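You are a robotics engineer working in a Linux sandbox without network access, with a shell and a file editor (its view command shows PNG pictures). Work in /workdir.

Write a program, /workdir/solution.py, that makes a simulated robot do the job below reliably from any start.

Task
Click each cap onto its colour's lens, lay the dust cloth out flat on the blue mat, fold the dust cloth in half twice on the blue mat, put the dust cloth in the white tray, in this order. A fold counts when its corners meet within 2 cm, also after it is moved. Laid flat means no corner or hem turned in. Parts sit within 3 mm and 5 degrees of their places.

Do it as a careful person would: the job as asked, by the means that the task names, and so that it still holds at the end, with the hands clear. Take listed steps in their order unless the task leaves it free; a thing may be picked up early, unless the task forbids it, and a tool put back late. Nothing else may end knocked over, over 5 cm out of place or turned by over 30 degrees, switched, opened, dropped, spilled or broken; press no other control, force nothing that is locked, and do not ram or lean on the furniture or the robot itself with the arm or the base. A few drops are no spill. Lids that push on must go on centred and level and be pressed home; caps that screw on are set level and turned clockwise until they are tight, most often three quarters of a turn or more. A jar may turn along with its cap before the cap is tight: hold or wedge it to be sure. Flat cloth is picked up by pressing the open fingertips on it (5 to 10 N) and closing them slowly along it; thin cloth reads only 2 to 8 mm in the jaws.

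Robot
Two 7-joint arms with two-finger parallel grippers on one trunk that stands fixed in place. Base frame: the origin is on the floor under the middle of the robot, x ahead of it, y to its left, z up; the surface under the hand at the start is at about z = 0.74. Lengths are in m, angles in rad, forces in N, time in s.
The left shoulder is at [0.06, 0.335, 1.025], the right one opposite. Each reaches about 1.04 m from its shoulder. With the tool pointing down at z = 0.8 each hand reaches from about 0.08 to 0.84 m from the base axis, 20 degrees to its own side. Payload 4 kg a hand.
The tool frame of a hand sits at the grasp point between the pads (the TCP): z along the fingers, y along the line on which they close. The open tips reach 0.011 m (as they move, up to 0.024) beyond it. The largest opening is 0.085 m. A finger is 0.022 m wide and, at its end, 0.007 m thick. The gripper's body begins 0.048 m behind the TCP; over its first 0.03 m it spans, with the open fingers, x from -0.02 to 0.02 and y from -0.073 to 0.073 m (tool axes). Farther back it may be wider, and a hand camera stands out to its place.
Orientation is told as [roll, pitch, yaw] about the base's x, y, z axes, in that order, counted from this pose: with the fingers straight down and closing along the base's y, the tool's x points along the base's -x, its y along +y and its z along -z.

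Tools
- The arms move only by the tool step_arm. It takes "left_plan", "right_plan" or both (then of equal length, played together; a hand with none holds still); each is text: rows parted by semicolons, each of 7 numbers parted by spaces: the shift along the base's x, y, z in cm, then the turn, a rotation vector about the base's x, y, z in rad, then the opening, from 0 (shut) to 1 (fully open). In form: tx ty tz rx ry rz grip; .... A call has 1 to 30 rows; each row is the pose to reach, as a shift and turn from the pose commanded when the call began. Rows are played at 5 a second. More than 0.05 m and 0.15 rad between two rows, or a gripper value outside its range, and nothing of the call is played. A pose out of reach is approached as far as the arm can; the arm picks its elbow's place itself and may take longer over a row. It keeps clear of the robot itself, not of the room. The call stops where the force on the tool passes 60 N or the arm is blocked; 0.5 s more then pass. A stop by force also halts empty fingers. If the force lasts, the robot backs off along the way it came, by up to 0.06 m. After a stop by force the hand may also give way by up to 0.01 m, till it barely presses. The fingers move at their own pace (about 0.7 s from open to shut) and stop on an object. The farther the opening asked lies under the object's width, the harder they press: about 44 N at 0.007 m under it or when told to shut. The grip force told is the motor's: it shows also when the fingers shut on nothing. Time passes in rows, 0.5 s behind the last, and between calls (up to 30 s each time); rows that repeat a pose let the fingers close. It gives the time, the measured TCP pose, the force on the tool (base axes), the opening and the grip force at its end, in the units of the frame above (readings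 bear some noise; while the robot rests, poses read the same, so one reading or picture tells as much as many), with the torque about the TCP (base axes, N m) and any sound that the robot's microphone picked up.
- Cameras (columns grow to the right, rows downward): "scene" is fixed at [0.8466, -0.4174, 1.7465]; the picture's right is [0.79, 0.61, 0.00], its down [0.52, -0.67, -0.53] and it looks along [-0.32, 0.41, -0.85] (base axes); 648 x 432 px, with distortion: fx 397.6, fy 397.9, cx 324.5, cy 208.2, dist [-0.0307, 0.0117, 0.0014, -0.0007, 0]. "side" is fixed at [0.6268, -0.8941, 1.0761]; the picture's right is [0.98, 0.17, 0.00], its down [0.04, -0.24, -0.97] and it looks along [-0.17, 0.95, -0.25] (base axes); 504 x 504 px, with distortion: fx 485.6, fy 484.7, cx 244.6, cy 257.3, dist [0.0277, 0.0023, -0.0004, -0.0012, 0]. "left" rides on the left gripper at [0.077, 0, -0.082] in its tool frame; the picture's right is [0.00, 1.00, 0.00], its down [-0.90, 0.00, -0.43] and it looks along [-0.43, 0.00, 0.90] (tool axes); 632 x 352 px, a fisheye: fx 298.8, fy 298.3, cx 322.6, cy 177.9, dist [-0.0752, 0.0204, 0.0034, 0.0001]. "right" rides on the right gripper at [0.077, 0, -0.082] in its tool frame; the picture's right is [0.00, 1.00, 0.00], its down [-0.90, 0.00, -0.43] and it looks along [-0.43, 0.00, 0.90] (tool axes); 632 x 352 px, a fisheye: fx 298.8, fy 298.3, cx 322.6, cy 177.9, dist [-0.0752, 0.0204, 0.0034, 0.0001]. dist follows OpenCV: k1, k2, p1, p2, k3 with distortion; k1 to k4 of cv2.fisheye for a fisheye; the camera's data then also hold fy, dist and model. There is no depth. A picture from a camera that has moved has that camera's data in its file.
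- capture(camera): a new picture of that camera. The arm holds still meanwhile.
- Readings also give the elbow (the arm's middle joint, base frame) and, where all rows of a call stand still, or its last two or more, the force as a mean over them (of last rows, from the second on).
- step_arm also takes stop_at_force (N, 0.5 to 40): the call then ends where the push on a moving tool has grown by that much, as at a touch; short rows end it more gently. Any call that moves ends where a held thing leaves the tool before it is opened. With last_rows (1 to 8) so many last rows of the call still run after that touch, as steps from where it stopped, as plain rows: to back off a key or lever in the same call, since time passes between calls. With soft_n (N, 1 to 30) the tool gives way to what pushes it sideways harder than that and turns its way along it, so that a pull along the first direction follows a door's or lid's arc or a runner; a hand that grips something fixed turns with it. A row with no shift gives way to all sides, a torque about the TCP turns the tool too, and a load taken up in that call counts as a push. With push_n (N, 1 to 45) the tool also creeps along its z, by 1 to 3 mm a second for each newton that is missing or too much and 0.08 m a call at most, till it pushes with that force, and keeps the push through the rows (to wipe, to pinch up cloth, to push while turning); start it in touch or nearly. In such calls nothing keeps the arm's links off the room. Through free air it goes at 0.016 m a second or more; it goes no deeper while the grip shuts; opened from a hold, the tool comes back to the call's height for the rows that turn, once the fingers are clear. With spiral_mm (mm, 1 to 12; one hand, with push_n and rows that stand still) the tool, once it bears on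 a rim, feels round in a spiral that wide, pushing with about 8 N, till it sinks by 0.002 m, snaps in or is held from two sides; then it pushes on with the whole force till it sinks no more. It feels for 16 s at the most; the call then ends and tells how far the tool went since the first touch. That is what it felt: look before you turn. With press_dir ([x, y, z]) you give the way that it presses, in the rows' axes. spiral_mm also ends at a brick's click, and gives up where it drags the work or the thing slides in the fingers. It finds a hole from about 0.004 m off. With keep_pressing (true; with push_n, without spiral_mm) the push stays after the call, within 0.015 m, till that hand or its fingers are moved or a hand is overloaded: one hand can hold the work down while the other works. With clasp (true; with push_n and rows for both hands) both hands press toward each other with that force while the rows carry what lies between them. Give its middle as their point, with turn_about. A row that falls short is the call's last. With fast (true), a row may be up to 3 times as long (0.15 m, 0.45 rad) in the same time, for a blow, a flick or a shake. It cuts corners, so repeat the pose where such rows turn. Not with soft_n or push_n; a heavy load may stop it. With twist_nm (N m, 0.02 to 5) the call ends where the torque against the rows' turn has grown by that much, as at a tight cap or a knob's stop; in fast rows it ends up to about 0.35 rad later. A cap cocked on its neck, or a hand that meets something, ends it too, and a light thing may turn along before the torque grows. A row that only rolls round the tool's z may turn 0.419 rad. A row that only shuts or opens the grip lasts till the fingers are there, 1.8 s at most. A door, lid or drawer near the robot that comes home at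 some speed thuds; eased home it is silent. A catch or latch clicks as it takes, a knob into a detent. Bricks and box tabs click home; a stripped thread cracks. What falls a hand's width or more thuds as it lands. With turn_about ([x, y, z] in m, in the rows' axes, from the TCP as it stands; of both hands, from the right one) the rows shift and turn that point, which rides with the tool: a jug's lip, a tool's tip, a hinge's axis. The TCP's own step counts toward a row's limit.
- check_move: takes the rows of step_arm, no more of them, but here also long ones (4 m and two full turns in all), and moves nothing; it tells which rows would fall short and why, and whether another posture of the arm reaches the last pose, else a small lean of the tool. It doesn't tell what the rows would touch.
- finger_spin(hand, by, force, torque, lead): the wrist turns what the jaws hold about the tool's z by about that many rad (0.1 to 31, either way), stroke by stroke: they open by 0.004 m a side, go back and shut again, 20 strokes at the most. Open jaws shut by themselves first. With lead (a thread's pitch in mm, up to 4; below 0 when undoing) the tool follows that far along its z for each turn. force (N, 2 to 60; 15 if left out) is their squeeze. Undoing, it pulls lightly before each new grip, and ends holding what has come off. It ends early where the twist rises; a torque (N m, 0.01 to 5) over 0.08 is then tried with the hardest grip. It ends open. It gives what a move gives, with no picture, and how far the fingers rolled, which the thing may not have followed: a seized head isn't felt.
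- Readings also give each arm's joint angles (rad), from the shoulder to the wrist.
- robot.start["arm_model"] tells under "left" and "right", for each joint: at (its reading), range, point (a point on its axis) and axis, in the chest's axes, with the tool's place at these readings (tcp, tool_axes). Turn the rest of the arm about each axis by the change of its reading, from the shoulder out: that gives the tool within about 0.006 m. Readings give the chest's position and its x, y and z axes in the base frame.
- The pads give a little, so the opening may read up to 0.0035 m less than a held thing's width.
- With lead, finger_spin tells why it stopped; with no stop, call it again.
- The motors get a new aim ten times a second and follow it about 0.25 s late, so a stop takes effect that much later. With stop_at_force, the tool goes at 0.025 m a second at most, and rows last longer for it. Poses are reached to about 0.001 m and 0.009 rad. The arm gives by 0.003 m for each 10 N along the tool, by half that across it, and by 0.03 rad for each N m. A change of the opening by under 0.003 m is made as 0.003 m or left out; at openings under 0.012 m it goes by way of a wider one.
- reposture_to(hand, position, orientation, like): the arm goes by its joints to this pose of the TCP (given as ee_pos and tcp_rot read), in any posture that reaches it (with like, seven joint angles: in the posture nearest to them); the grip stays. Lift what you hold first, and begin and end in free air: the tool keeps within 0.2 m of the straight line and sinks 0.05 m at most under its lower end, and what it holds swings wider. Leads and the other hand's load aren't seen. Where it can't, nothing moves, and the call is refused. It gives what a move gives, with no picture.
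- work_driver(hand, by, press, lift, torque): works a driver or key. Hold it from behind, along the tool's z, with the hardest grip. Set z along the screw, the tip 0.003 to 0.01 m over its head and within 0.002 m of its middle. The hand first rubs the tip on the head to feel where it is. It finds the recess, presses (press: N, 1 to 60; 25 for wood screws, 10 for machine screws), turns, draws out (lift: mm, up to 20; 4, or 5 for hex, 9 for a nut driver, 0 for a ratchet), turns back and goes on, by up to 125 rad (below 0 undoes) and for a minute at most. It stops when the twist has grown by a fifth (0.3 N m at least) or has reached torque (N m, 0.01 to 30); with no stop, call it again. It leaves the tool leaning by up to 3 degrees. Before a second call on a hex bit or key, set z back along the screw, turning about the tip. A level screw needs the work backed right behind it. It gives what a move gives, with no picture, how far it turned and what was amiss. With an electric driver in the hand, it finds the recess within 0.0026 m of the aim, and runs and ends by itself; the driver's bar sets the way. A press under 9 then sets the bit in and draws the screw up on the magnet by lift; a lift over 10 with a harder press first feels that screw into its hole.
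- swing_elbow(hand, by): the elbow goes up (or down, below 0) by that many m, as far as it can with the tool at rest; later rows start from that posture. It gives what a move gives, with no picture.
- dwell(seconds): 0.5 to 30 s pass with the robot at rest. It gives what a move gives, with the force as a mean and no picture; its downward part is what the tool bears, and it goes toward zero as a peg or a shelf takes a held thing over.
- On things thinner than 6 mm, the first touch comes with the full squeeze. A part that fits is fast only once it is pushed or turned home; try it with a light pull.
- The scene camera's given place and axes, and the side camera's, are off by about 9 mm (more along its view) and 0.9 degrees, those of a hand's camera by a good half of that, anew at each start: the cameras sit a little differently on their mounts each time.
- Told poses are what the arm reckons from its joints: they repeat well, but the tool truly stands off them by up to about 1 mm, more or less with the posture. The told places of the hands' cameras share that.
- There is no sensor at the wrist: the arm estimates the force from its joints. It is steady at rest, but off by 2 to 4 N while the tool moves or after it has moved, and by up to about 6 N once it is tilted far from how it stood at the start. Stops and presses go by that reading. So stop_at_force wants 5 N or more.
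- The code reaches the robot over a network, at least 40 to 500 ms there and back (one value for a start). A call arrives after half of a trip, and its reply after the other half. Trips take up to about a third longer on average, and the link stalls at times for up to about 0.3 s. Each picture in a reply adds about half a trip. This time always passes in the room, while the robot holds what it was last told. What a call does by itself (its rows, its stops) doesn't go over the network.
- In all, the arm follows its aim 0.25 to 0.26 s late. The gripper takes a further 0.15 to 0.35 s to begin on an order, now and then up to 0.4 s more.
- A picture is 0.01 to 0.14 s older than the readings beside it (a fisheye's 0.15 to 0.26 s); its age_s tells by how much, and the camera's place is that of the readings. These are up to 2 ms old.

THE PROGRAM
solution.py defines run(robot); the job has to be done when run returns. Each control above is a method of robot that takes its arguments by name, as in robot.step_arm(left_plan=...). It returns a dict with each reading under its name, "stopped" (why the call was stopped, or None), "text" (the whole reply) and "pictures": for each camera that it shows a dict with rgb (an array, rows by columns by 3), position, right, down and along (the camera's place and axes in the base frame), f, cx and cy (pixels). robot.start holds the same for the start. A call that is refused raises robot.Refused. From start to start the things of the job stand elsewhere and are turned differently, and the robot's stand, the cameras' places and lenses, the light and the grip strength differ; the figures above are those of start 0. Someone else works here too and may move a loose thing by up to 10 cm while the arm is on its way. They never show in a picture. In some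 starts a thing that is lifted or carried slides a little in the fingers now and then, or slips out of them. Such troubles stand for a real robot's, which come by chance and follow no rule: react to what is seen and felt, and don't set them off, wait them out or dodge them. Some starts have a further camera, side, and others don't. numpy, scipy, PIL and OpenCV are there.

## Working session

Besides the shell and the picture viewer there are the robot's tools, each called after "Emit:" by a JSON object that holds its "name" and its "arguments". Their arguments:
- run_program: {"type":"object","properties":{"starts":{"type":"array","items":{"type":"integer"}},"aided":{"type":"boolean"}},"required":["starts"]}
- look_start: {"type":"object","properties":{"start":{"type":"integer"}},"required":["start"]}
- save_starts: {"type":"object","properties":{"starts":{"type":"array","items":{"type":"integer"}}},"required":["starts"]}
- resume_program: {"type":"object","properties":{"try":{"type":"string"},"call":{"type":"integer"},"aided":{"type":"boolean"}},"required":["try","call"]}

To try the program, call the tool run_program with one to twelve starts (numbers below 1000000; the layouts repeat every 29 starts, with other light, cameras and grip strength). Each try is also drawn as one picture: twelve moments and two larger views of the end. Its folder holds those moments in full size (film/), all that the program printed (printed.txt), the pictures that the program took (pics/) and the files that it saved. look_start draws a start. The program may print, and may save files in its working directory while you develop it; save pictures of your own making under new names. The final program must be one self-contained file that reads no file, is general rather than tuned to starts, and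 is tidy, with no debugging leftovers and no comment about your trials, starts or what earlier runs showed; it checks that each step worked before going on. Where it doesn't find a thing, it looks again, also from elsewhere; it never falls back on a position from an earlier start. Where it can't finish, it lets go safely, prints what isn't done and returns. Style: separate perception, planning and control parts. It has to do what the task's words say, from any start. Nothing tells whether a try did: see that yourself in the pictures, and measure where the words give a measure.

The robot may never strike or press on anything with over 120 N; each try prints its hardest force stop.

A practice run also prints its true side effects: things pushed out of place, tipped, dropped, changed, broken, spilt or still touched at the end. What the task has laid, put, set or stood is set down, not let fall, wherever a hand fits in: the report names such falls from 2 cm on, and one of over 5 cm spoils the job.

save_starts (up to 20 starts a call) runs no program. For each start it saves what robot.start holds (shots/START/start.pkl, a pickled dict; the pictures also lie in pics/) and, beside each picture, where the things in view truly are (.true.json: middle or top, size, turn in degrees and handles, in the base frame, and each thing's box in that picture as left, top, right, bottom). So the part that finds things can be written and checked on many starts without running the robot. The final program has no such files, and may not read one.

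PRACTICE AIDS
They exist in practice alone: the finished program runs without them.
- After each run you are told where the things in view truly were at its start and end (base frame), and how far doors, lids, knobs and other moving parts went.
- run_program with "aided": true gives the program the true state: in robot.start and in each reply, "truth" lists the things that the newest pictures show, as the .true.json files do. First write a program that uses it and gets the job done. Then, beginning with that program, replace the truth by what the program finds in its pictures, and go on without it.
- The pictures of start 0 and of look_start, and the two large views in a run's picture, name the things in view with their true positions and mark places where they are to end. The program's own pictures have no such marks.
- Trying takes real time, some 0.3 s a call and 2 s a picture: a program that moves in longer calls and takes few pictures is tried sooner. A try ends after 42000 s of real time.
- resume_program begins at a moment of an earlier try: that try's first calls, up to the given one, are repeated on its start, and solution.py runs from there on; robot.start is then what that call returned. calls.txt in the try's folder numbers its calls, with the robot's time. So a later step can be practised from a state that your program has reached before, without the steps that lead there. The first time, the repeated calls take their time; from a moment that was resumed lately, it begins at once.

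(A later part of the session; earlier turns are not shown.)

```bash
cd /workdir; cat src/24_clothplan.py
```

```text
# ---------------------------------------------------------------------------
# Planning: where to take hold of the cloth
# ---------------------------------------------------------------------------

SIDE = {"left": 1, "right": -1}
CORNER_INSET = np.array([0.02, 0.013])
CORNER_OPENING = 0.45
MOST_DOUBT = 4.5
# A pinch on the lying cloth: the fingers close at xy, along the edge there.
Nip = namedtuple("Nip", "xy yaw tilt opening")


def overview_pose(hand, mat):
    return Pose(np.array([mat.x - 0.06, mat.y + SIDE[hand] * 0.16, TABLE_Z + 0.33]), tool(SIDE[hand] * np.pi / 2, -0.25), 1)


def aside_pose(hand, mat):
    return Pose(np.array([mat.x - 0.2, SIDE[hand] * 0.45, TABLE_Z + 0.28]), tool(SIDE[hand] * np.pi / 2), 1)


def looking_pose(xy, yaw, height):
    """The pose whose camera looks down on a place, clear of the fingers."""
    return Pose(point(xy + 0.054 * heading(yaw), TABLE_Z + height), tool(yaw, -0.25), 1)


def tray_poses(mat):
    """For each hand, a pose from which its camera sees the table to the left of the mat."""
    beside = mat.middle + [-0.03, mat.width / 2 + 0.14]
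    return {"left": looking_pose(beside, np.pi / 2, 0.3),
            "right": tips_at("right", beside - [0.06, 0.28], 0.27, tool(np.pi / 2, 0.15), 1)}


def nip_at(hand, xy, yaw, opening):
    """The pinch in reach, both fingertips level, that tilts and turns least from a yaw; None where there is none."""
    options = [(turned, tilt) for turned in (0, -0.17, 0.17, -0.35, 0.35) for tilt in np.arange(-0.75, 0.31, 0.025)]
    for turned, tilt in sorted(options, key=lambda option: 0.35 * abs(option[0]) + abs(option[1])):
        nip = Nip(xy, yaw + turned, tilt, opening)
        if wrist_distance(hand, *nip_pose(nip, 0.04)[:2]) <= WRIST_REACH + 0.005:
            return nip
    return None


def nip_pose(nip, height):
    """The pose with the fingers' lowest edges at a height over the pinch."""
    R = tool(nip.yaw, nip.tilt)
    past = FINGER_HALF_WIDTH * np.clip(nip.tilt / 0.3, -1, 1) * np.cos(nip.tilt) * heading(nip.yaw)
    edge = FINGER_HALF_WIDTH * abs(np.sin(nip.tilt))
    return Pose(point(nip.xy + past, MAT_Z + height + edge) - TIP_AHEAD * R[:, 2], R, nip.opening)


def workable(mat, xy):
    """Whether a hand can come down on a place, clear of the table's edge, the lenses and what stands behind the mat."""
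    return -mat.length / 2 < xy[0] - mat.x < mat.length / 2 - 0.045 and xy[1] > mat.y - mat.width / 2


def corner_edges(hand, corner):
    """The azimuths of the edge that trails from a held corner, and of the one that leads to the other hand."""
    return (corner.ahead, corner.behind)[::SIDE[hand] * corner.way]


def corner_nip(hand, corner):
    """The pinch at a corner, and the turn that brings its trailing edge in line with the way on to the mat."""
    trailing = corner_edges(hand, corner)[0]
    xy = corner.xy + CORNER_INSET @ [heading(trailing), heading(trailing + SIDE[hand] * corner.way * np.pi / 2)]
    swing = wrap((np.pi if corner.way > 0 else 0) - trailing)

    def room(nip):
        first = winding(hand, nip_pose(nip, 0))
        last = winding(hand, Pose(np.array([0.6, SIDE[hand] * 0.13, 0.85]), tool(nip.yaw + swing), 0))
        return min(abs(wrap(first)), abs(wrap(last)), 0.5) - max(nip.tilt, 0) - 9 * (abs(last - first + swing) > np.pi) - 0.01 * first

    nips = [nip for way in (1, -1) if (nip := nip_at(hand, xy, trailing + way * np.pi / 2, CORNER_OPENING))]
    if not nips:
        return None
    nip = max(nips, key=room)
    return nip._replace(tilt=min(nip.tilt, -0.3)) if hand == "left" else nip, swing


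def short_edge(outline, mat):
    """The two corners, by hand, that most likely end one short edge of the cloth and can be held uncrossed, or None.

    Near ones are preferred, as an edge that has trailed over the table's edge lies clean.
    """
    corners = [corner for corner in outline.corners() if workable(mat, corner.xy)]
    pairs = []
    for left, right, way in product(corners, corners, (1, -1)):
        pair = {"left": left._replace(way=way), "right": right._replace(way=way)}
        span, across = np.linalg.norm(left.xy - right.xy), azimuth(left.xy - right.xy)
        twist = sum(abs(wrap(corner_edges(hand, pair[hand])[1] - across - np.pi * (hand == "left"))) for hand in HANDS)
        crossed = max(0, abs(wrap(across - np.pi / 2)) - 1.6)
        stunted = max(0, 0.25 - span) * max(0, 0.6 - twist)
        doubt = left.flaw + right.flaw + twist + 5 * crossed + 40 * stunted + 0.3 * (way < 0) + left.xy[0] + right.xy[0]
        if 0.11 < span < CLOTH_SIZE[1] + 0.015 and doubt < MOST_DOUBT and all(corner_nip(hand, pair[hand]) for hand in HANDS):
            pairs.append((doubt, len(pairs), pair))
    DEBUG["pairs"] = ["%.2f%s" % (p[0], "f" * (p[2]["left"].way < 0)) for p in sorted(pairs)]  # DEV
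    return min(pairs)[2] if pairs else None


# ---------------------------------------------------------------------------
# Planning: ways for the held cloth
# ---------------------------------------------------------------------------

SPAN_SLACK = 0.003
# The held edge's stops (ahead of the mat's front, height, lean) on its way from the robot (1) or toward it (-1).
SPREAD_STOPS = {
    1: [(0.03, 0.36, -0.2), (-0.045, 0.36, -0.25), (-0.045, 0.3, -0.3), (0.025, 0.28, -0.15),
        (0.265, 0.06, 0.25), (0.425, 0.035, 0.3), (0.415, 0.007, 0.3)],
    -1: [(0.2, 0.4, 0.2), (0.4, 0.42, 0.7), (0.41, 0.37, 0.7), (0.36, 0.31, 0.6),
         (0.14, 0.06, 0.1), (0, 0.035, -0.25), (0.015, 0.007, -0.25)]}


class SpreadPlan:
    """Hangs the cloth by two corners and draws it on to the mat: over the table's edge, or from the far side."""

    def __init__(self, corners, mat):
        self.nips, self.swings = ({hand: corner_nip(hand, corners[hand])[k] for hand in HANDS} for k in (0, 1))
        self.origin = np.array([mat.x - mat.length / 2, np.clip(0, mat.y - 0.04, mat.y + 0.04)])
        self.across = azimuth(corners["left"].xy - corners["right"].xy)
        self.half_span = CLOTH_SIZE[1] / 2 - CORNER_INSET[1] - SPAN_SLACK
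        self.way = corners["left"].way
        self.stops = SPREAD_STOPS[self.way]

    def making_room(self, hand):
        """Where the hand that has its corner waits, leaning away from the other corner."""
        nip = self.nips[hand]
        toward = self.across + (np.pi if hand == "left" else 0)
        return tips_at(hand, nip.xy, 0.03, leaned(tool(nip.yaw), toward, 0.45))

    def stretch(self, poses):
        """The hands drawn apart as they are, till a whole edge would be straight between them."""
        way = point(tips_of(poses["left"]) - tips_of(poses["right"]), 0)
        more = (self.half_span + SPAN_SLACK) * unit(way) - way / 2
        return [{hand: pose._replace(p=pose.p + SIDE[hand] * more) for hand, pose in poses.items()}]

    def note_span(self, poses):
        self.half_span = np.linalg.norm((tips_of(poses["left"]) - tips_of(poses["right"]))[:2]) / 2 - SPAN_SLACK

    def both(self, ahead, height, lean, grip=0.0, share=1.0, slack=0.0):
        across = heading(np.pi / 2 + (1 - share) * wrap(self.across - np.pi / 2))
        return {hand: tips_at(hand, self.origin + [ahead, 0] + SIDE[hand] * (self.half_span - slack) * across, height,
                              leaned(tool(self.nips[hand].yaw + share * self.swings[hand]), 0, lean), grip)
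                for hand in HANDS}

    def hang(self):
        return [self.both(0.13, 0.18, 0, share=0.6, slack=0.005), *(self.both(*stop) for stop in self.stops[:2])]

    def lay(self):
        """Ends with a small step back, so that the leading hem does not roll under."""
        return [self.both(*stop) for stop in self.stops[2:]]

    def release(self):
        """Leaves onward, so that a hem which stands up between the fingers falls outward."""
        ahead, _, lean = self.stops[-1]
        return [self.both(ahead + self.way * onward, height, lean, 0.3) for onward, height in ((0.025, 0.018), (0.03, 0.05))]


def loose_end(outline, mat, toward):
    """A hand, and its pinch on the part of the cloth that juts out farthest toward an azimuth."""
    inner = outline.chart.xy[outline.depths > min(0.02, 0.7 * outline.depths.max())]
    for xy in inner[np.argsort(-inner @ heading(toward))][::50]:
        hand = "left" if xy[1] > mat.y else "right"
        if workable(mat, xy - 0.02) and workable(mat, xy) and (nip := nip_at(hand, xy, SIDE[hand] * np.pi / 2, CORNER_OPENING)):
            return hand, nip
    raise Trouble("no part of the cloth is in reach")


def trailing_way(hand, pose, mat):
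    """Lets the cloth hang out from one hand, and trails it down across the mat."""
    R = tool(azimuth(-pose.R[:, 0]))
    stops = [(0.7 * (tips_of(pose)[:2] - mat.middle), 0.4), ([-0.15, -0.13 * SIDE[hand]], 0.46), ([0.13, 0.2 * SIDE[hand]], 0.015)]
    return [{hand: tips_at(hand, mat.middle + xy, height, R)} for xy, height in stops]


def stroke(hand, start, end):
    """The shut fingertips' places at the two ends of a slide."""
    nip = nip_at(hand, max(start, end, key=lambda xy: np.linalg.norm(xy - SHOULDER[hand][:2])), np.pi, 0)
    if nip is None:
        raise Trouble("a corner is out of reach")
    return [nip._replace(xy=xy, tilt=min(nip.tilt, -0.3)) for xy in (start, end)]


def drawing_strokes(outline, mat):
    """Strokes that draw the cloth by two corners to the mat's free end: it gets taut, and what is turned under rolls out."""
    sheet = outline.sheet(CLOTH_SIZE)
    end = 1 if sheet.x < mat.x else -1
    goal = np.array([mat.x + end * (mat.length / 2 - 0.012), np.clip(sheet.y, mat.y - 0.07, mat.y + 0.07)])
    strokes = {}
    for hand in HANDS:
        outward = np.array([end, SIDE[hand]])
        corner, inset = outline.border[np.argmax(outline.border @ (outward @ sheet.axes))], 0.013 * outward @ sheet.axes
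        strokes[hand] = stroke(hand, corner - inset, goal + [0, SIDE[hand] * (CLOTH_SIZE[1] / 2 + 0.004)] - inset)
    return strokes


EDGE_INSET = 0.02
EDGE_OPENING = 0.5
FOLD_YAW = np.radians(20)
OVERHANG = 0.033


class FirstFoldPlan:
    """Lifts the cloth by the middles of its long edges, so that it hangs in halves, and lays it down aslant.

    The two left corners end up just over the table's edge, where a finger can get under both.
    """

    def __init__(self, corners, mat, table_edge):
        near_right, far_right, far_left, near_left = corners
        self.nips = {}
        for hand, near, far in (("left", near_left, far_left), ("right", near_right, far_right)):
            yaw = azimuth(far - near) + SIDE[hand] * np.pi / 2
            self.nips[hand] = nip_at(hand, (near + far) / 2 - EDGE_INSET * heading(yaw), yaw, EDGE_OPENING)
        self.half_span = np.linalg.norm(self.nips["left"].xy - self.nips["right"].xy) / 2 - 0.001
        overhanging = np.array([table_edge - OVERHANG, min(0.15, mat.y + 0.17)])
        self.goal = Rectangle(*(overhanging + HALF_SIZE * [0.5, -0.5] @ Rectangle(0, 0, FOLD_YAW, 0, 0).axes), FOLD_YAW, *HALF_SIZE)

    def both(self, ahead, height, lean, grip=0.0):
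        crease = self.goal.length / 2 - 0.0235 + ahead
        return {hand: tips_at(hand, self.goal.middle + np.array([crease, SIDE[hand] * self.half_span]) @ self.goal.axes, height,
                              leaned(tool(FOLD_YAW + SIDE[hand] * np.pi / 2), FOLD_YAW, -lean), grip) for hand in HANDS}

    def hang(self):
        return [self.both(0, 0.2, 0.1), self.both(-0.27, 0.2, 0.25), self.both(-0.26, 0.14, 0.25)]

    def lay(self):
        return [self.both(-0.056, 0.04, 0.3), self.both(0, 0.01, 0.45)]

    def release(self):
        return [{"right": self.both(0.025, 0.05, 0.45, 0.3)["right"]}]


SCOOP_INSET = 0.016
SCOOP_LEAN = 1.35
SCOOP_OPENING = 0.6
SCOOP_LOSS = 0.016


class Scoop:
    """Takes the layers that hang over the table's edge at a place of their hem: one finger comes up from below."""

    def __init__(self, hand, hem, yaw, table_edge, lean=SCOOP_LEAN):
        self.hand, self.yaw, self.lean, self.along = hand, yaw, lean, heading(yaw)
        self.overhang = (table_edge - 0.01 - hem[0]) / self.along[0]
        self.spot = hem + self.overhang * self.along

    def axes(self, lean, roll=0.0):
        return turn(self.yaw * UP) @ leaned(tool(np.pi / 2 - roll), 0, lean)

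    def lower_finger_at(self, back, z, R=None, grip=SCOOP_OPENING):
        R = self.axes(SCOOP_LEAN) if R is None else R
        upward = R[:, 1] * np.sign(R[2, 1])
        tip = point(self.spot - back * self.along, z)
        return {self.hand: Pose(tip + upward * grip * FULL_OPENING / 2 - tip_ahead(grip) * R[:, 2], R, grip)}

    def approach(self):
        return [self.lower_finger_at(back, TABLE_Z + height) for back, height in ((0.04, 0.02), (0.035, -0.031), (0, -0.031))]

    def close(self):
        return [self.lower_finger_at(0.002, TABLE_Z - 0.005),
                *(self.lower_finger_at(0.003, TABLE_Z + 0.008, self.axes(self.lean), grip) for grip in (0.4, 0.25, 0.1, 0, 0, 0))]


# The upper end's way back over the lower half: how far ahead, height, roll and lean.
RETURN_ARC = np.array([[0.01, 0.037, 0.15, 0.8], [0.04, 0.068, 0.5, 0.9], [0.09, 0.102, 1.0, 1.0]])


class SecondFoldPlan:
    """Hangs the half in front of the table by its crease and two corners, draws its lower end on to the mat, and brings the upper one back."""

    def __init__(self, half, mat, table_edge):
        self.scoop = Scoop("right", half.corners[3] - SCOOP_INSET * half.axes[1], half.yaw, table_edge)
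        near_edge = np.array([table_edge + 0.053, np.clip(0, mat.y - 0.04, mat.y + 0.04)])
        self.lower = {hand: near_edge + [0, SIDE[hand] * HALF_SIZE[0] / 2] for hand in HANDS}
        self.holds = self.start = None

    def above_corners(self):
        return tips_at("right", self.scoop.spot + [0, -0.05], 0.2, self.scoop.axes(0.9), SCOOP_OPENING)

    def approach(self):
        return [self.scoop.lower_finger_at(0.03, TABLE_Z + 0.08, self.scoop.axes(1.1)), *self.scoop.approach()]

    def note_holds(self, places):
        """Where the hands hold the upper end: along it from its corners, and in from it."""
        way, inserted = places["left"] - places["right"], self.scoop.overhang - SCOOP_LOSS
        self.holds = {"right": np.array([inserted, -0.007]), "left": np.array([inserted + np.linalg.norm(way) - 0.003, -0.013])}
        yaw = azimuth(way)
        self.start = Rectangle(*(places["right"] - self.holds["right"] @ Rectangle(0, 0, yaw, 0, 0).axes), yaw, 0, 0)

    def note_corners(self, seen):
        """Moves the lower end to where its corners are seen."""
        moved = {hand: xy - self.lower[hand] for hand, xy in seen.items() if xy is not None}
        self.lower = {hand: xy + moved.get(hand, sum(moved.values())) for hand, xy in self.lower.items()}

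    @property
    def end(self):
        """The lower end, from its corners toward its crease."""
        return Rectangle(*self.lower["right"], azimuth(self.lower["left"] - self.lower["right"]), 0, 0)

    @property
    def goal(self):
        return Rectangle(*(self.end.middle + QUARTER_SIZE / [2, -2] @ self.end.axes), self.end.yaw, *QUARTER_SIZE)

    def both(self, ahead, height, roll, lean, share=1.0, grip=0.0):
        """The upper end some way ahead of the lower one, or a share of the way there from where it lay."""
        end = Rectangle(*np.average([self.start, self.end], 0, [1 - share, share]))
        poses = {}
        for hand in HANDS:
            part = 0.35 + 0.65 * share if hand == "left" else 1
            R = leaned(tool(end.yaw + np.pi / 2 + SIDE[hand] * part * roll), end.yaw, -SIDE[hand] * part * lean)
            tips = point(end.middle + self.holds[hand] @ end.axes + [ahead, 0], MAT_Z + height)
            poses[hand] = Pose(tips - TIP_AHEAD * R[:, 2], R, grip)
        return poses

    def hang(self):
        return [self.both(0.01, 0.045, 0.3, 1.3, 0), self.both(0.06, 0.125, 0.8, 0.92, 0.15), self.both(0.045, 0.225, 1.2, 0.85, 0.55),
                self.both(-0.02, 0.313, 1.57, 1.1, 0.9), self.both(-0.11, 0.313, 1.57, 1.1), self.both(-0.11, 0.253, 1.57, 1.1)]

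    def lay(self):
        return [self.both(-0.01, 0.248, 1.6, 1.1), self.both(0.08, 0.213, 1.7, 1.1), self.both(0.14, 0.153, 1.7, 1.1),
                self.both(0.14, 0.12, 1.5, 1.1)]

    def back(self, ahead):
        """On an arc round the cloth's middle, so that the lower half is not dragged."""
        return [self.both(ahead, *(np.interp(ahead, RETURN_ARC[:, 0], values) for values in RETURN_ARC.T[1:]))]

    def land(self):
        return [*self.back(0.01), self.both(0, 0.017, 0, 0.75)]

    def release(self, hand):
        pose = self.both(0, 0.067, 0, 0.75, grip=0.25)[hand]
        return [{hand: pose._replace(p=pose.p + point(SIDE[hand] * 0.015 * self.end.axes[0], 0))}]


SHIFT_OPENING = 0.7
STOW_YAW = -0.15
HOLD_INSET = 0.033
HOLD_LEAN = 0.85


def shifting(folded, goal, spot):
    """Both open fingertips of the left hand press on the layers at a spot, so that these turn and slide as one."""
    places = (Rectangle(*np.average([folded, goal], 0, [1 - share, share])) for share in (0, 0, *np.linspace(0, 1, 26), 1))
    return {"left": [tips_at("left", place.middle + spot @ place.axes, 0.002, tool(place.yaw + np.pi), SHIFT_OPENING)
                     for place in places]}


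class StowPlan:
    """The left hand slides the folded cloth over the table's edge, takes all four layers by their corners, and lays it in the tray."""

    def __init__(self, folded, table_edge):
        self.folded = folded
        hem = np.array([table_edge - OVERHANG, np.clip(folded.y + 0.02, -0.15, 0.1)])
        middle = hem + (QUARTER_SIZE / [2, -2] + [0, HOLD_INSET]) @ Rectangle(0, 0, STOW_YAW, 0, 0).axes
        self.goal = Rectangle(*middle, STOW_YAW, *QUARTER_SIZE)
        self.scoop = Scoop("left", hem, STOW_YAW, table_edge, HOLD_LEAN)

    def to_edge(self):
        return shifting(self.folded, self.goal, np.array([-0.041, 0.025]))

    def approach(self):
        return [self.scoop.lower_finger_at(0.03, TABLE_Z + 0.1, self.scoop.axes(0.8)), *self.scoop.approach()]

    def hang(self):
        return [{"left": tips_at("left", self.scoop.spot + ahead * self.scoop.along, height, self.scoop.axes(lean))}
                for ahead, height, lean in ((0.01, 0.06, HOLD_LEAN), (0.06, 0.16, 0.7), (0.13, 0.27, 0.6))]

    @staticmethod
    def at(tray, ahead, height, grip=0.0):
        aside = np.interp(ahead, [-0.08, 0.085], [0.036, 0.008])
        return {"left": tips_at("left", tray.middle + [ahead, aside] @ tray.axes, height,
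                                leaned(tool(tray.yaw + np.pi / 2), tray.yaw, 0.6), grip, TRAY_FLOOR_Z)}

    def carry(self, tray):
        return [self.at(tray, 0, 0.27)]

    def lay(self, tray):
        return [self.at(tray, *stop) for stop in ((0.085, 0.25), (0.085, 0.18), (0.02, 0.12), (-0.055, 0.05), (-0.078, 0.014))]

    def release(self, tray):
        return [self.at(tray, -0.09, 0.065, 0.25)]
```

```bash
cd /workdir; cat src/16_cloth.py src/18_tray.py src/30_arms.py src/35_site.py src/21_survey.py
```

```text
# ---------------------------------------------------------------------------
# Perception: the cloth
# ---------------------------------------------------------------------------

CLOTH_SIZE = np.array([0.398, 0.298])
HALF_SIZE = CLOTH_SIZE / [2, 1]
QUARTER_SIZE = CLOTH_SIZE / 2
HALF_PLAY = 0.006
QUARTER_PLAY = 0.02
# A corner of an outline: the azimuths of its edges, counter-clockwise ahead and behind, how far from square it is,
# and whether it is to lead the cloth away from the robot (1) or toward it (-1).
Corner = namedtuple("Corner", "xy ahead behind flaw way", defaults=[1])


def cloth_and_bare(view, mat):
    """The pixels that show the cloth, and those that show what it lies on. On the mat, all that is warm is cloth."""
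    rows, columns = view.hsv.shape[:2]
    coarse = view.on_level(view.bearings(np.mgrid[2:columns:4, 2:rows:4].T), MAT_Z)
    on_mat = cv2.resize(mat.outside(coarse).reshape(-1, (columns + 1) // 4), (columns, rows)) < -0.006
    blue = view.paint("mat")
    lit = view.hsv[..., 2] > 0.7 * np.median(np.append(view.hsv[..., 2][blue & on_mat], 0.4))
    table = (view.paint("table") | (view.hsv[..., 2] > 0.97)) & (view.hsv[..., 1] < 0.33) & ~on_mat
    return view.paint("cloth") | view.paint("warm") & on_mat & lit, (blue | table) & lit


def cloth_rim(view, mat):
    """The exact points where a view shows the cloth ending on what it lies on."""
    cloth, bare = cloth_and_bare(view, mat)
    pixels = view.edges("cloth")
    pixels = pixels[within(grown(cloth, 3) & grown(bare, 4), pixels)]
    return view.on_level(view.bearings(pixels), MAT_Z + 0.002) if len(pixels) else np.zeros((0, 2))


def off_middle(view, mat, xy, outward):
    """How far a place near an edge of the cloth is from that edge's middle; 0 where its ends do not show."""
    rim = cloth_rim(view, mat)
    out, along = Rectangle(0, 0, outward, 0, 0).axes @ (rim[mat.outside(rim) < -0.015] - xy).T
    ends = [along[(np.abs(out + 0.012) < 0.016) & (way * along > 0.08)] for way in (1, -1)]
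    DEBUG["ends"] = [np.median(end) for end in ends if len(end)]  # DEV
    return abs(np.mean([np.median(end) for end in ends])) if min(map(len, ends)) > 5 else 0


def lower_corner(view, mat, near, axes):
    """Where an edge of the lying cloth ends, also in shadow, or None. The axes point inward: across the edge, and along it."""
    red, _, blue = np.moveaxis(view.smooth, -1, 0)
    warmth = (red - blue) / (red + blue + 0.05)
    mat_warmth, mat_red = (np.median(np.append(level[view.paint("mat")], 0)) for level in (warmth, red))
    cloth, bare = (warmth > mat_warmth + 0.3) & (red > 0.7 * mat_red), warmth < mat_warmth + 0.08
    pixels = edges(warmth, 0.2)
    pixels = pixels[within(grown(cloth, 3) & grown(grown(bare, -1), 4), pixels)]
    rim = view.on_level(view.bearings(pixels), MAT_Z + 0.003) if len(pixels) else pixels
    rim = (rim[mat.outside(rim) < -0.005] - near) @ axes.T
    x, y = rim[np.all(np.abs(rim - [0, 0.02]) < [0.035, 0.065], axis=1)].T
    if len(x) < 50:
        return None
    inward, slope = fit(lambda values: x - values[0] - values[1] * y, [0, 0], [0.02, 0.2], narrowing(0.02, 0.001))
    along = y[np.abs(x - inward - slope * y) < 0.005]
    if len(along) < 40:
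        return None
    end = along.min() + 0.002
    return near + [inward + slope * end, end] @ axes


class Outline:
    """The cloth's outline from above, as some views agree on it."""

    def __init__(self, views, mat):
        self.mat = mat
        self.chart = chart = Chart(mat.middle - [0.36, 0.42], mat.middle + [0.26, 0.62], 0.002)
        drawn = np.max([chart.draw(view, np.dstack(cloth_and_bare(view, mat)), MAT_Z) for view in views], 0)
        found = patches(grown(grown((drawn[..., 0] > 0.3) & (drawn[..., 1] < 0.8), -1), 1), 1500)
        if not found:
            raise Trouble("the cloth is not in sight")
        self.mask = ndimage.binary_fill_holes(grown(grown(found[0], 2), -2))
        self.area = self.mask.sum() * chart.cell ** 2
        self.depths = chart.cell * np.where(self.mask, ndimage.distance_transform_edt(self.mask) - 0.5,
                                            0.5 - ndimage.distance_transform_edt(~self.mask))
        cells = max(cv2.findContours(np.uint8(self.mask), cv2.RETR_EXTERNAL, cv2.CHAIN_APPROX_NONE)[0], key=len)
        self.border = evenly(chart.place(cells[:, 0, ::-1]), chart.cell)
        rim = np.vstack([cloth_rim(view, mat) for view in views])
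        self.rim = rim[np.abs(self.depth(rim)) < 0.005]

    def depth(self, xy):
        """How far points lie inside the outline; below 0 outside."""
        charted = np.clip(xy, self.chart.xy[1, 1], self.chart.xy[-2, -2])
        return self.chart.read(self.depths, charted) - np.linalg.norm(xy - charted, axis=-1)

    def corners(self):
        """The outline's points that may be corners of the cloth, in counter-clockwise order."""
        ahead, behind = (np.roll(self.border, shift, 0) - self.border for shift in (-10, 10))
        angles = (np.arctan2(*behind.T[::-1]) - np.arctan2(*ahead.T[::-1])) % (2 * np.pi)
        sharpest = (angles == ndimage.minimum_filter1d(angles, 17, mode="wrap")) & (angles < 2.25)
        found = []
        for index in np.nonzero(sharpest)[0]:
            sides = [line_through(self.border[(index + way * np.arange(3, 15)) % len(angles)]) for way in (1, -1)]
            (first, ahead, bent), (second, behind, more_bent) = sides
            share = np.linalg.lstsq(np.array([ahead, -behind]).T, second - first, rcond=None)[0][0]
            xy = first + share * ahead
            if np.linalg.norm(xy - self.border[index]) > 0.008:
                xy = self.border[index]
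            skew = abs(wrap(azimuth(behind) - azimuth(ahead) - np.pi / 2))
            found.append(Corner(xy, azimuth(ahead), azimuth(behind), skew + 200 * (bent + more_bent)))
        return found

    def sheet(self, size, guess=None, beyond=0.0):
        """The rectangle of about this size that fits the part of the outline beyond some x."""
        guess = guess or Rectangle.around(self.border)
        rim = self.rim[self.rim[:, 0] > beyond]
        return Rectangle(*fit(lambda values: Rectangle(*values).outside(rim), [*guess[:3], *size],
                              [0.02, 0.02, 0.1, 0.01, 0.01], narrowing(0.02, 0.002)))

    def corner_near(self, xy, radius, flaw=9.0):
        """The squarest corner near a place, or None."""
        near = [corner for corner in self.corners() if np.linalg.norm(corner.xy - xy) < radius and corner.flaw < flaw]
        return min(near, key=lambda corner: corner.flaw, default=None)

    def least_spans(self, corners):
        """The least length and the least width between facing points of the edges that join four corners."""
        count = len(self.border)
        ends = [np.linalg.norm(self.border - xy, axis=1).argmin() for xy in corners]
        sides = [self.border[np.int32(first + np.linspace(0.04, 0.96, 24) * ((last - first) % count)) % count]
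                 for first, last in zip(ends, np.roll(ends, -1))]
        return np.array([np.linalg.norm(sides[k] - sides[k + 2][::-1], axis=1).min() for k in (1, 0)])

    def flat_corners(self):
        """The cloth's corners if it lies flat on the mat, lengthwise, with nothing turned in; else None."""
        corners = [self.corner_near(xy, 0.025, 0.55) for xy in self.sheet(CLOTH_SIZE).corners]
        DEBUG["flat"] = ["%.2f" % k.flaw if k else "-" for k in corners]  # DEV
        if None in corners:
            return None
        corners = np.array([corner.xy for corner in corners])
        DEBUG["flat"] += [self.least_spans(corners), self.mat.outside(corners).max()]  # DEV
        flat = np.all(self.least_spans(corners) > CLOTH_SIZE - [0.008, 0.012]) and self.mat.outside(corners).max() < 0.002
        return corners if flat else None

    def fits(self, sheet, size, play, beyond=0.0):
        """Whether, within some play, a sheet fitted to the outline has the size that it should and nothing juts out from it."""
        off = sheet.outside(self.rim[self.rim[:, 0] > beyond])
        DEBUG["fits"] = (np.array(sheet[3:]) - size, np.percentile(off, [2, 10, 50, 90, 98]), len(off))  # DEV
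        return len(off) > 50 and np.all(np.abs(sheet[3:] - size) < play) and np.percentile(off, 96) < play

    def matches(self, view, xy, radius):
        """Whether a later view, also one from close by, shows the cloth round a place as it was."""
        cloth, bare = (mask[::4, ::4].ravel() for mask in cloth_and_bare(view, self.mat))
        rays = view.bearings(np.argwhere(np.ones(view.hsv[::4, ::4, 0].shape))[:, ::-1] * 4)
        depths = [self.depth(view.on_level(rays, MAT_Z + height)) for height in (0, 0.01, 0.02, 0.03)]
        near = np.linalg.norm(view.on_level(rays, MAT_Z) - xy, axis=1) < radius
        wrong = cloth & (np.max(depths, 0) < -0.007) | bare & (depths[0] > 0.007)
        DEBUG["match"] = "%.3f" % ((wrong & near).sum() / ((cloth | bare) & near).sum())  # DEV
        return (wrong & near).sum() < 0.03 * ((cloth | bare) & near).sum()


def evenly(loop, spacing):
    """A closed line smoothed, turned counter-clockwise and evenly spaced."""
    loop = ndimage.gaussian_filter1d(loop, 1, axis=0, mode="wrap")
    if cv2.contourArea(np.float32(loop), oriented=True) < 0:
        loop = loop[::-1]
    loop = np.vstack([loop, loop[:1]])
    way = np.append(0, np.cumsum(np.linalg.norm(np.diff(loop, axis=0), axis=1)))
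    return np.column_stack([np.interp(np.arange(0, way[-1], spacing), way, values) for values in loop.T])


def line_through(points):
    """The middle of some points, their direction from the first to the last, and their scatter across it."""
    middle = points.mean(0)
    _, spreads, (way, _) = np.linalg.svd(points - middle)
    return middle, way * np.sign(way @ (points[-1] - points[0])), spreads[1] / np.sqrt(len(points))


# ---------------------------------------------------------------------------
# Perception: the tray
# ---------------------------------------------------------------------------

TRAY_SIZE = (0.265, 0.215)
TRAY_FLOOR_Z = 0.744
TRAY_RIM_Z = 0.77


def whiteness(view, mat):
    """How much less yellow than the table round the mat each pixel is; 0 for what is dark, blue or orange."""
    red, green, blue = cv2.split(view.smooth + 0.01)
    tint = np.log(2 * blue / (red + green))
    chart = Chart(mat.middle - 0.3, mat.middle + 0.3, 0.004)
    strip = (np.abs(mat.outside(chart.xy) - 0.009) < 0.004) & (chart.draw(view, view.paint("table"), TABLE_Z) > 0.99)
    if strip.sum() < 20:
        return np.zeros_like(tint)
    tint -= np.median(chart.draw(view, tint, TABLE_Z)[strip])
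    return tint.clip(0) * (tint < 0.5) * (view.brightness > 0.55)


def find_tray(view, mat):
    """The white box beside the mat, and the share of its outline that the view confirms."""
    white = whiteness(view, mat)
    chart = Chart(mat.middle + [-0.28, 0.1], mat.middle + [0.28, 0.75], 0.004)
    seen = (chart.draw(view, white, TRAY_RIM_Z) > 0.1) & (mat.outside(chart.xy) > 0)
    found = patches(grown(grown(seen, -3), 3), 0.3 * np.prod(TRAY_SIZE) / chart.cell ** 2)
    if not found:
        return None, 0
    rough = Rectangle.around(chart.xy[found[0]])
    pixels = edges(np.minimum(white, 0.25), 0.09)
    pixels = pixels[within(grown(view.paint("table") & (white < 0.06), 3), pixels)]
    rays = view.bearings(pixels)
    rays = rays[np.abs(rough.outside(view.on_level(rays, TRAY_RIM_Z))) < 0.05]
    levels = [view.on_level(rays, z) for z in np.linspace(TABLE_Z, TRAY_RIM_Z, 4)]

    def errors(guess):
        return np.min([Rectangle(*guess).outside(xy) for xy in levels], 0)

    tray = Rectangle(*fit(errors, [*rough[:3], *TRAY_SIZE], [0.03, 0.03, 0.1, 0.001, 0.001], narrowing(0.03, 0.002)))
    confirmed = levels[-1][np.abs(errors(tray)) < 0.004] - tray.middle
    sectors = np.bincount((np.arctan2(*confirmed.T) % (2 * np.pi) * 12 / np.pi).astype(int), minlength=24)
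    return tray, np.mean(sectors >= 4)

# ---------------------------------------------------------------------------
# Control: the arms
# ---------------------------------------------------------------------------

EMPTY_WIDTH = 0.001
USUAL_POSTURE = (0, 0.5, 0, 1.4, 0, 1.3, 0)
WRIST_BENT_BACK = (0.8, 0.7, -0.6, 2.0, -1.2, -1.0, -0.9)


class Arms:
    """Plays absolute poses on the robot and keeps its newest readings."""

    def __init__(self, robot):
        self.robot = robot
        self.reading = robot.start
        self.snaps = 0
        self.mounts = {camera: np.zeros(6) for camera in robot.start["pictures"]}
        self.grip = {hand: min(1.0, robot.start[hand + "_width"] / FULL_OPENING) for hand in HANDS}

    def pose(self, hand):
        R = Rotation.from_euler("xyz", self.reading[hand + "_tcp_rot"]).as_matrix() @ TOOL_DOWN
        return Pose(np.array(self.reading[hand + "_ee_pos"], float), R, self.grip[hand])

    def poses(self):
        return {hand: self.pose(hand) for hand in HANDS}

    def width(self, hand):
        return self.reading[hand + "_width"]

    def force(self, hand):  # DEV
        return np.array(self.reading[hand + "_force"], float)  # DEV
  # DEV
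    def note(self, reading):
        self.reading = reading
        self.snaps += any(line.startswith("heard") and ("snap" in line or "click" in line)
                          for line in reading["text"].splitlines())
        return reading

    def holds(self, hand):
        return self.grip[hand] == 0 and self.width(hand) > EMPTY_WIDTH

    def send(self, rows, options):
        plans = {}
        for hand, poses in rows.items():
            now = self.pose(hand)
            plans[hand + "_plan"] = "; ".join(
                " ".join("%.4f" % value for value in [*(100 * (pose.p - now.p)), *turn_between(now.R, pose.R), pose.grip])
                for pose in poses)
        try:
            self.note(self.robot.step_arm(**plans, **options))
        except self.robot.Refused as refusal:
            raise Trouble(f"a move was refused: {refusal}") from refusal
        log_step(self, rows, options)  # DEV
        return self.reading["stopped"] or ""

    def play(self, rows, **options):
        """Plays rows of poses, a list for each hand, to their end or to a touch that the options wait for."""
        count = max(len(poses) for poses in rows.values())
        rows = {hand: poses + poses[-1:] * (count - len(poses)) for hand, poses in rows.items()}
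        gaps = [hand_gap(*(rows[hand][k] if hand in rows else self.pose(hand) for hand in HANDS)) for k in range(count)]
        if min(gaps) < min(0, hand_gap(*map(self.pose, HANDS)) - 0.002):
            raise Trouble("the hands would meet")
        first = 0
        while True:
            part = {hand: poses[first:first + 30] for hand, poses in rows.items()}
            stopped = self.send(part, options)
            last_row = re.search(r"in row (\d+)", stopped)
            played = int(last_row[1]) if last_row else min(30, count - first)
            self.grip.update({hand: poses[played - 1].grip for hand, poses in part.items()})
            missed = max(np.linalg.norm(self.pose(hand).p - poses[played - 1].p) for hand, poses in part.items())
            if "blocked" in stopped or "its limit" in stopped or "out of reach" in self.reading["text"] and missed > 0.008:
                raise Trouble("an arm could not go on")
            if first + played == count or stopped and "left the tool" not in stopped:
                return
            first += max(played - 1, 1)

    def follow(self, ways, step=0.045, **options):
        """Moves through waypoints, each a dict of poses by hand. A shut hand opens before it moves on."""
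        now = {hand: self.pose(hand) for way in ways for hand in way}
        rows = {hand: [] for hand in now}
        for way in ways:
            goal = {**now, **{hand: reachable(hand, pose) for hand, pose in way.items()}}
            opens = any(now[hand].grip == 0 < goal[hand].grip for hand in now)
            count = max(rows_between(now[hand], goal[hand], step) for hand in now)
            for hand in now:
                rows[hand] += [now[hand]._replace(grip=goal[hand].grip)] * opens
                rows[hand] += [between(now[hand], goal[hand], k / count) for k in range(1, count + 1)]
            now = goal
        self.play(rows, **options)

    def winding(self, hand):
        model = self.robot.start["arm_model"][hand]
        return np.pi + np.sign(np.dot(model["axis"][6], model["tool_axes"][2])) * self.reading[hand + "_joint angles"][6]

    def travel(self, goals, **options):
        """Moves through free air, rolling each wrist the way round that keeps it off its stop."""
        goals, rolls = {hand: reachable(hand, goal) for hand, goal in goals.items()}, {}
        for hand, goal in goals.items():
            shortest = swing_and_roll(self.pose(hand).R, goal.R)[1]
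            wound, wanted = self.winding(hand), winding(hand, goal)
            rolls[hand] = wanted - wound + wrap(shortest - wanted + wound)
            if abs(wrap(wanted)) < WRIST_SLACK and -WRIST_SLACK < wound + shortest < 2 * np.pi + 2 * WRIST_SLACK:
                rolls[hand] = shortest
        count = max(rows_between(self.pose(hand), goal, 0.045, rolls[hand]) for hand, goal in goals.items())
        self.play({hand: [between(self.pose(hand), goal, k / count, rolls[hand]) for k in range(1, count + 1)]
                   for hand, goal in goals.items()}, **options)

    def reposture(self, hand, goal, posture=USUAL_POSTURE):
        """Goes to a pose by the joints, so that shoulder and wrist end up bent the way round that a posture has them."""
        angles = Rotation.from_matrix(goal.R @ TOOL_DOWN).as_euler("xyz")
        try:
            self.note(self.robot.reposture_to(hand=hand, position=goal.p.tolist(), orientation=angles.tolist(), like=list(posture)))
        except self.robot.Refused:
            log("straighten refused")  # DEV
            self.travel({hand: goal})
        log("straighten", self.reading["time_s"], str(self.reading[hand + "_joint angles"]))  # DEV

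    def look(self, *cameras):
        """Pictures taken once the arms have come to rest."""
        self.note(self.robot.dwell(seconds=0.5))
        return [View(self.robot.capture(camera=camera)["pictures"][camera], self.mounts[camera]) for camera in cameras]

# ---------------------------------------------------------------------------
# Control: looking round
# ---------------------------------------------------------------------------

class Site:
    """The fixed things of the workplace, measured from several sides by both hand cameras."""

    def __init__(self, arms):
        self.arms = arms
        self.views = {hand: [View(arms.robot.start["pictures"][hand], arms.mounts[hand])] for hand in HANDS}
        for hand in HANDS:
            if arms.reading[hand + "_joint angles"][1] < 0:
                arms.reposture(hand, arms.pose(hand))
        self.mat = self.first_sight_of_mat()
        self.visit(survey_poses(self.mat))
        self.mats = {hand: calibrate(self.views[hand], self.mat) for hand in HANDS}
        self.mat = Rectangle(*np.mean(list(self.mats.values()), 0))
        self.table_edge = table_front(self.views["right"], self.mats["right"]) or table_front(self.views["left"], self.mats["left"])

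    def visit(self, poses):
        """Takes a picture from each pose, in the order that rolls the wrists least."""
        ordered = {hand: sorted(stops, key=lambda pose: abs(winding(hand, pose) - self.arms.winding(hand)))
                   for hand, stops in poses.items()}
        for stop in zip(*ordered.values()):
            self.arms.travel(dict(zip(ordered, stop)))
            for hand, view in zip(ordered, self.arms.look(*ordered)):
                self.views[hand].append(view)

    def first_sight_of_mat(self):
        try:
            return rough_mat([self.views[hand][0] for hand in HANDS])
        except Trouble:
            self.visit({hand: [Pose(np.array([0.5, side * 0.2, 1.1]), tool(side * 0.4), 1)]
                        for hand, side in zip(HANDS, (1, -1))})
            return rough_mat([self.views[hand][-1] for hand in HANDS])


def survey_poses(mat):
    """For each hand, poses that show its side of the mat, and what stands there, from four sides."""
    front = mat.x - mat.length / 2
    stops = {"left": [(0.12, -0.05, 0.20, 0.6), (0.18, -0.05, 0.29, np.pi / 2),
                      (0.15, -0.01, 0.19, np.pi), (0.15, 0.05, 0.28, 4.5)],
             "right": [(0.16, 0.075, 0.25, -0.7), (0.20, 0.115, 0.17, -np.pi / 2),
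                       (0.20, 0.035, 0.25, np.pi), (0.19, 0.035, 0.18, np.pi / 2)]}
    return {hand: [Pose(np.array([front + ahead, mat.y + side * (mat.width / 2 + out), TABLE_Z + height]), tool(yaw), 1)
                   for ahead, out, height, yaw in stops[hand]] for hand, side in zip(HANDS, (1, -1))}


def search_poses(mat, near):
    """Poses from which the right hand looks for a lost thing: round a place first, then farther afield."""
    front = mat.x - mat.length / 2
    side = mat.y - mat.width / 2
    places = [near, near, (front + 0.2, side - 0.1), (front + 0.1, side - 0.3), (front + 0.15, side + 0.1)]
    yaws = [-np.pi / 2, np.pi / 2, np.pi, -np.pi / 2, -np.pi / 2]
    return [Pose(np.array([np.clip(x, front, front + 0.2), y, TABLE_Z + 0.24]), tool(yaw), 1) for (x, y), yaw in zip(places, yaws)]
```

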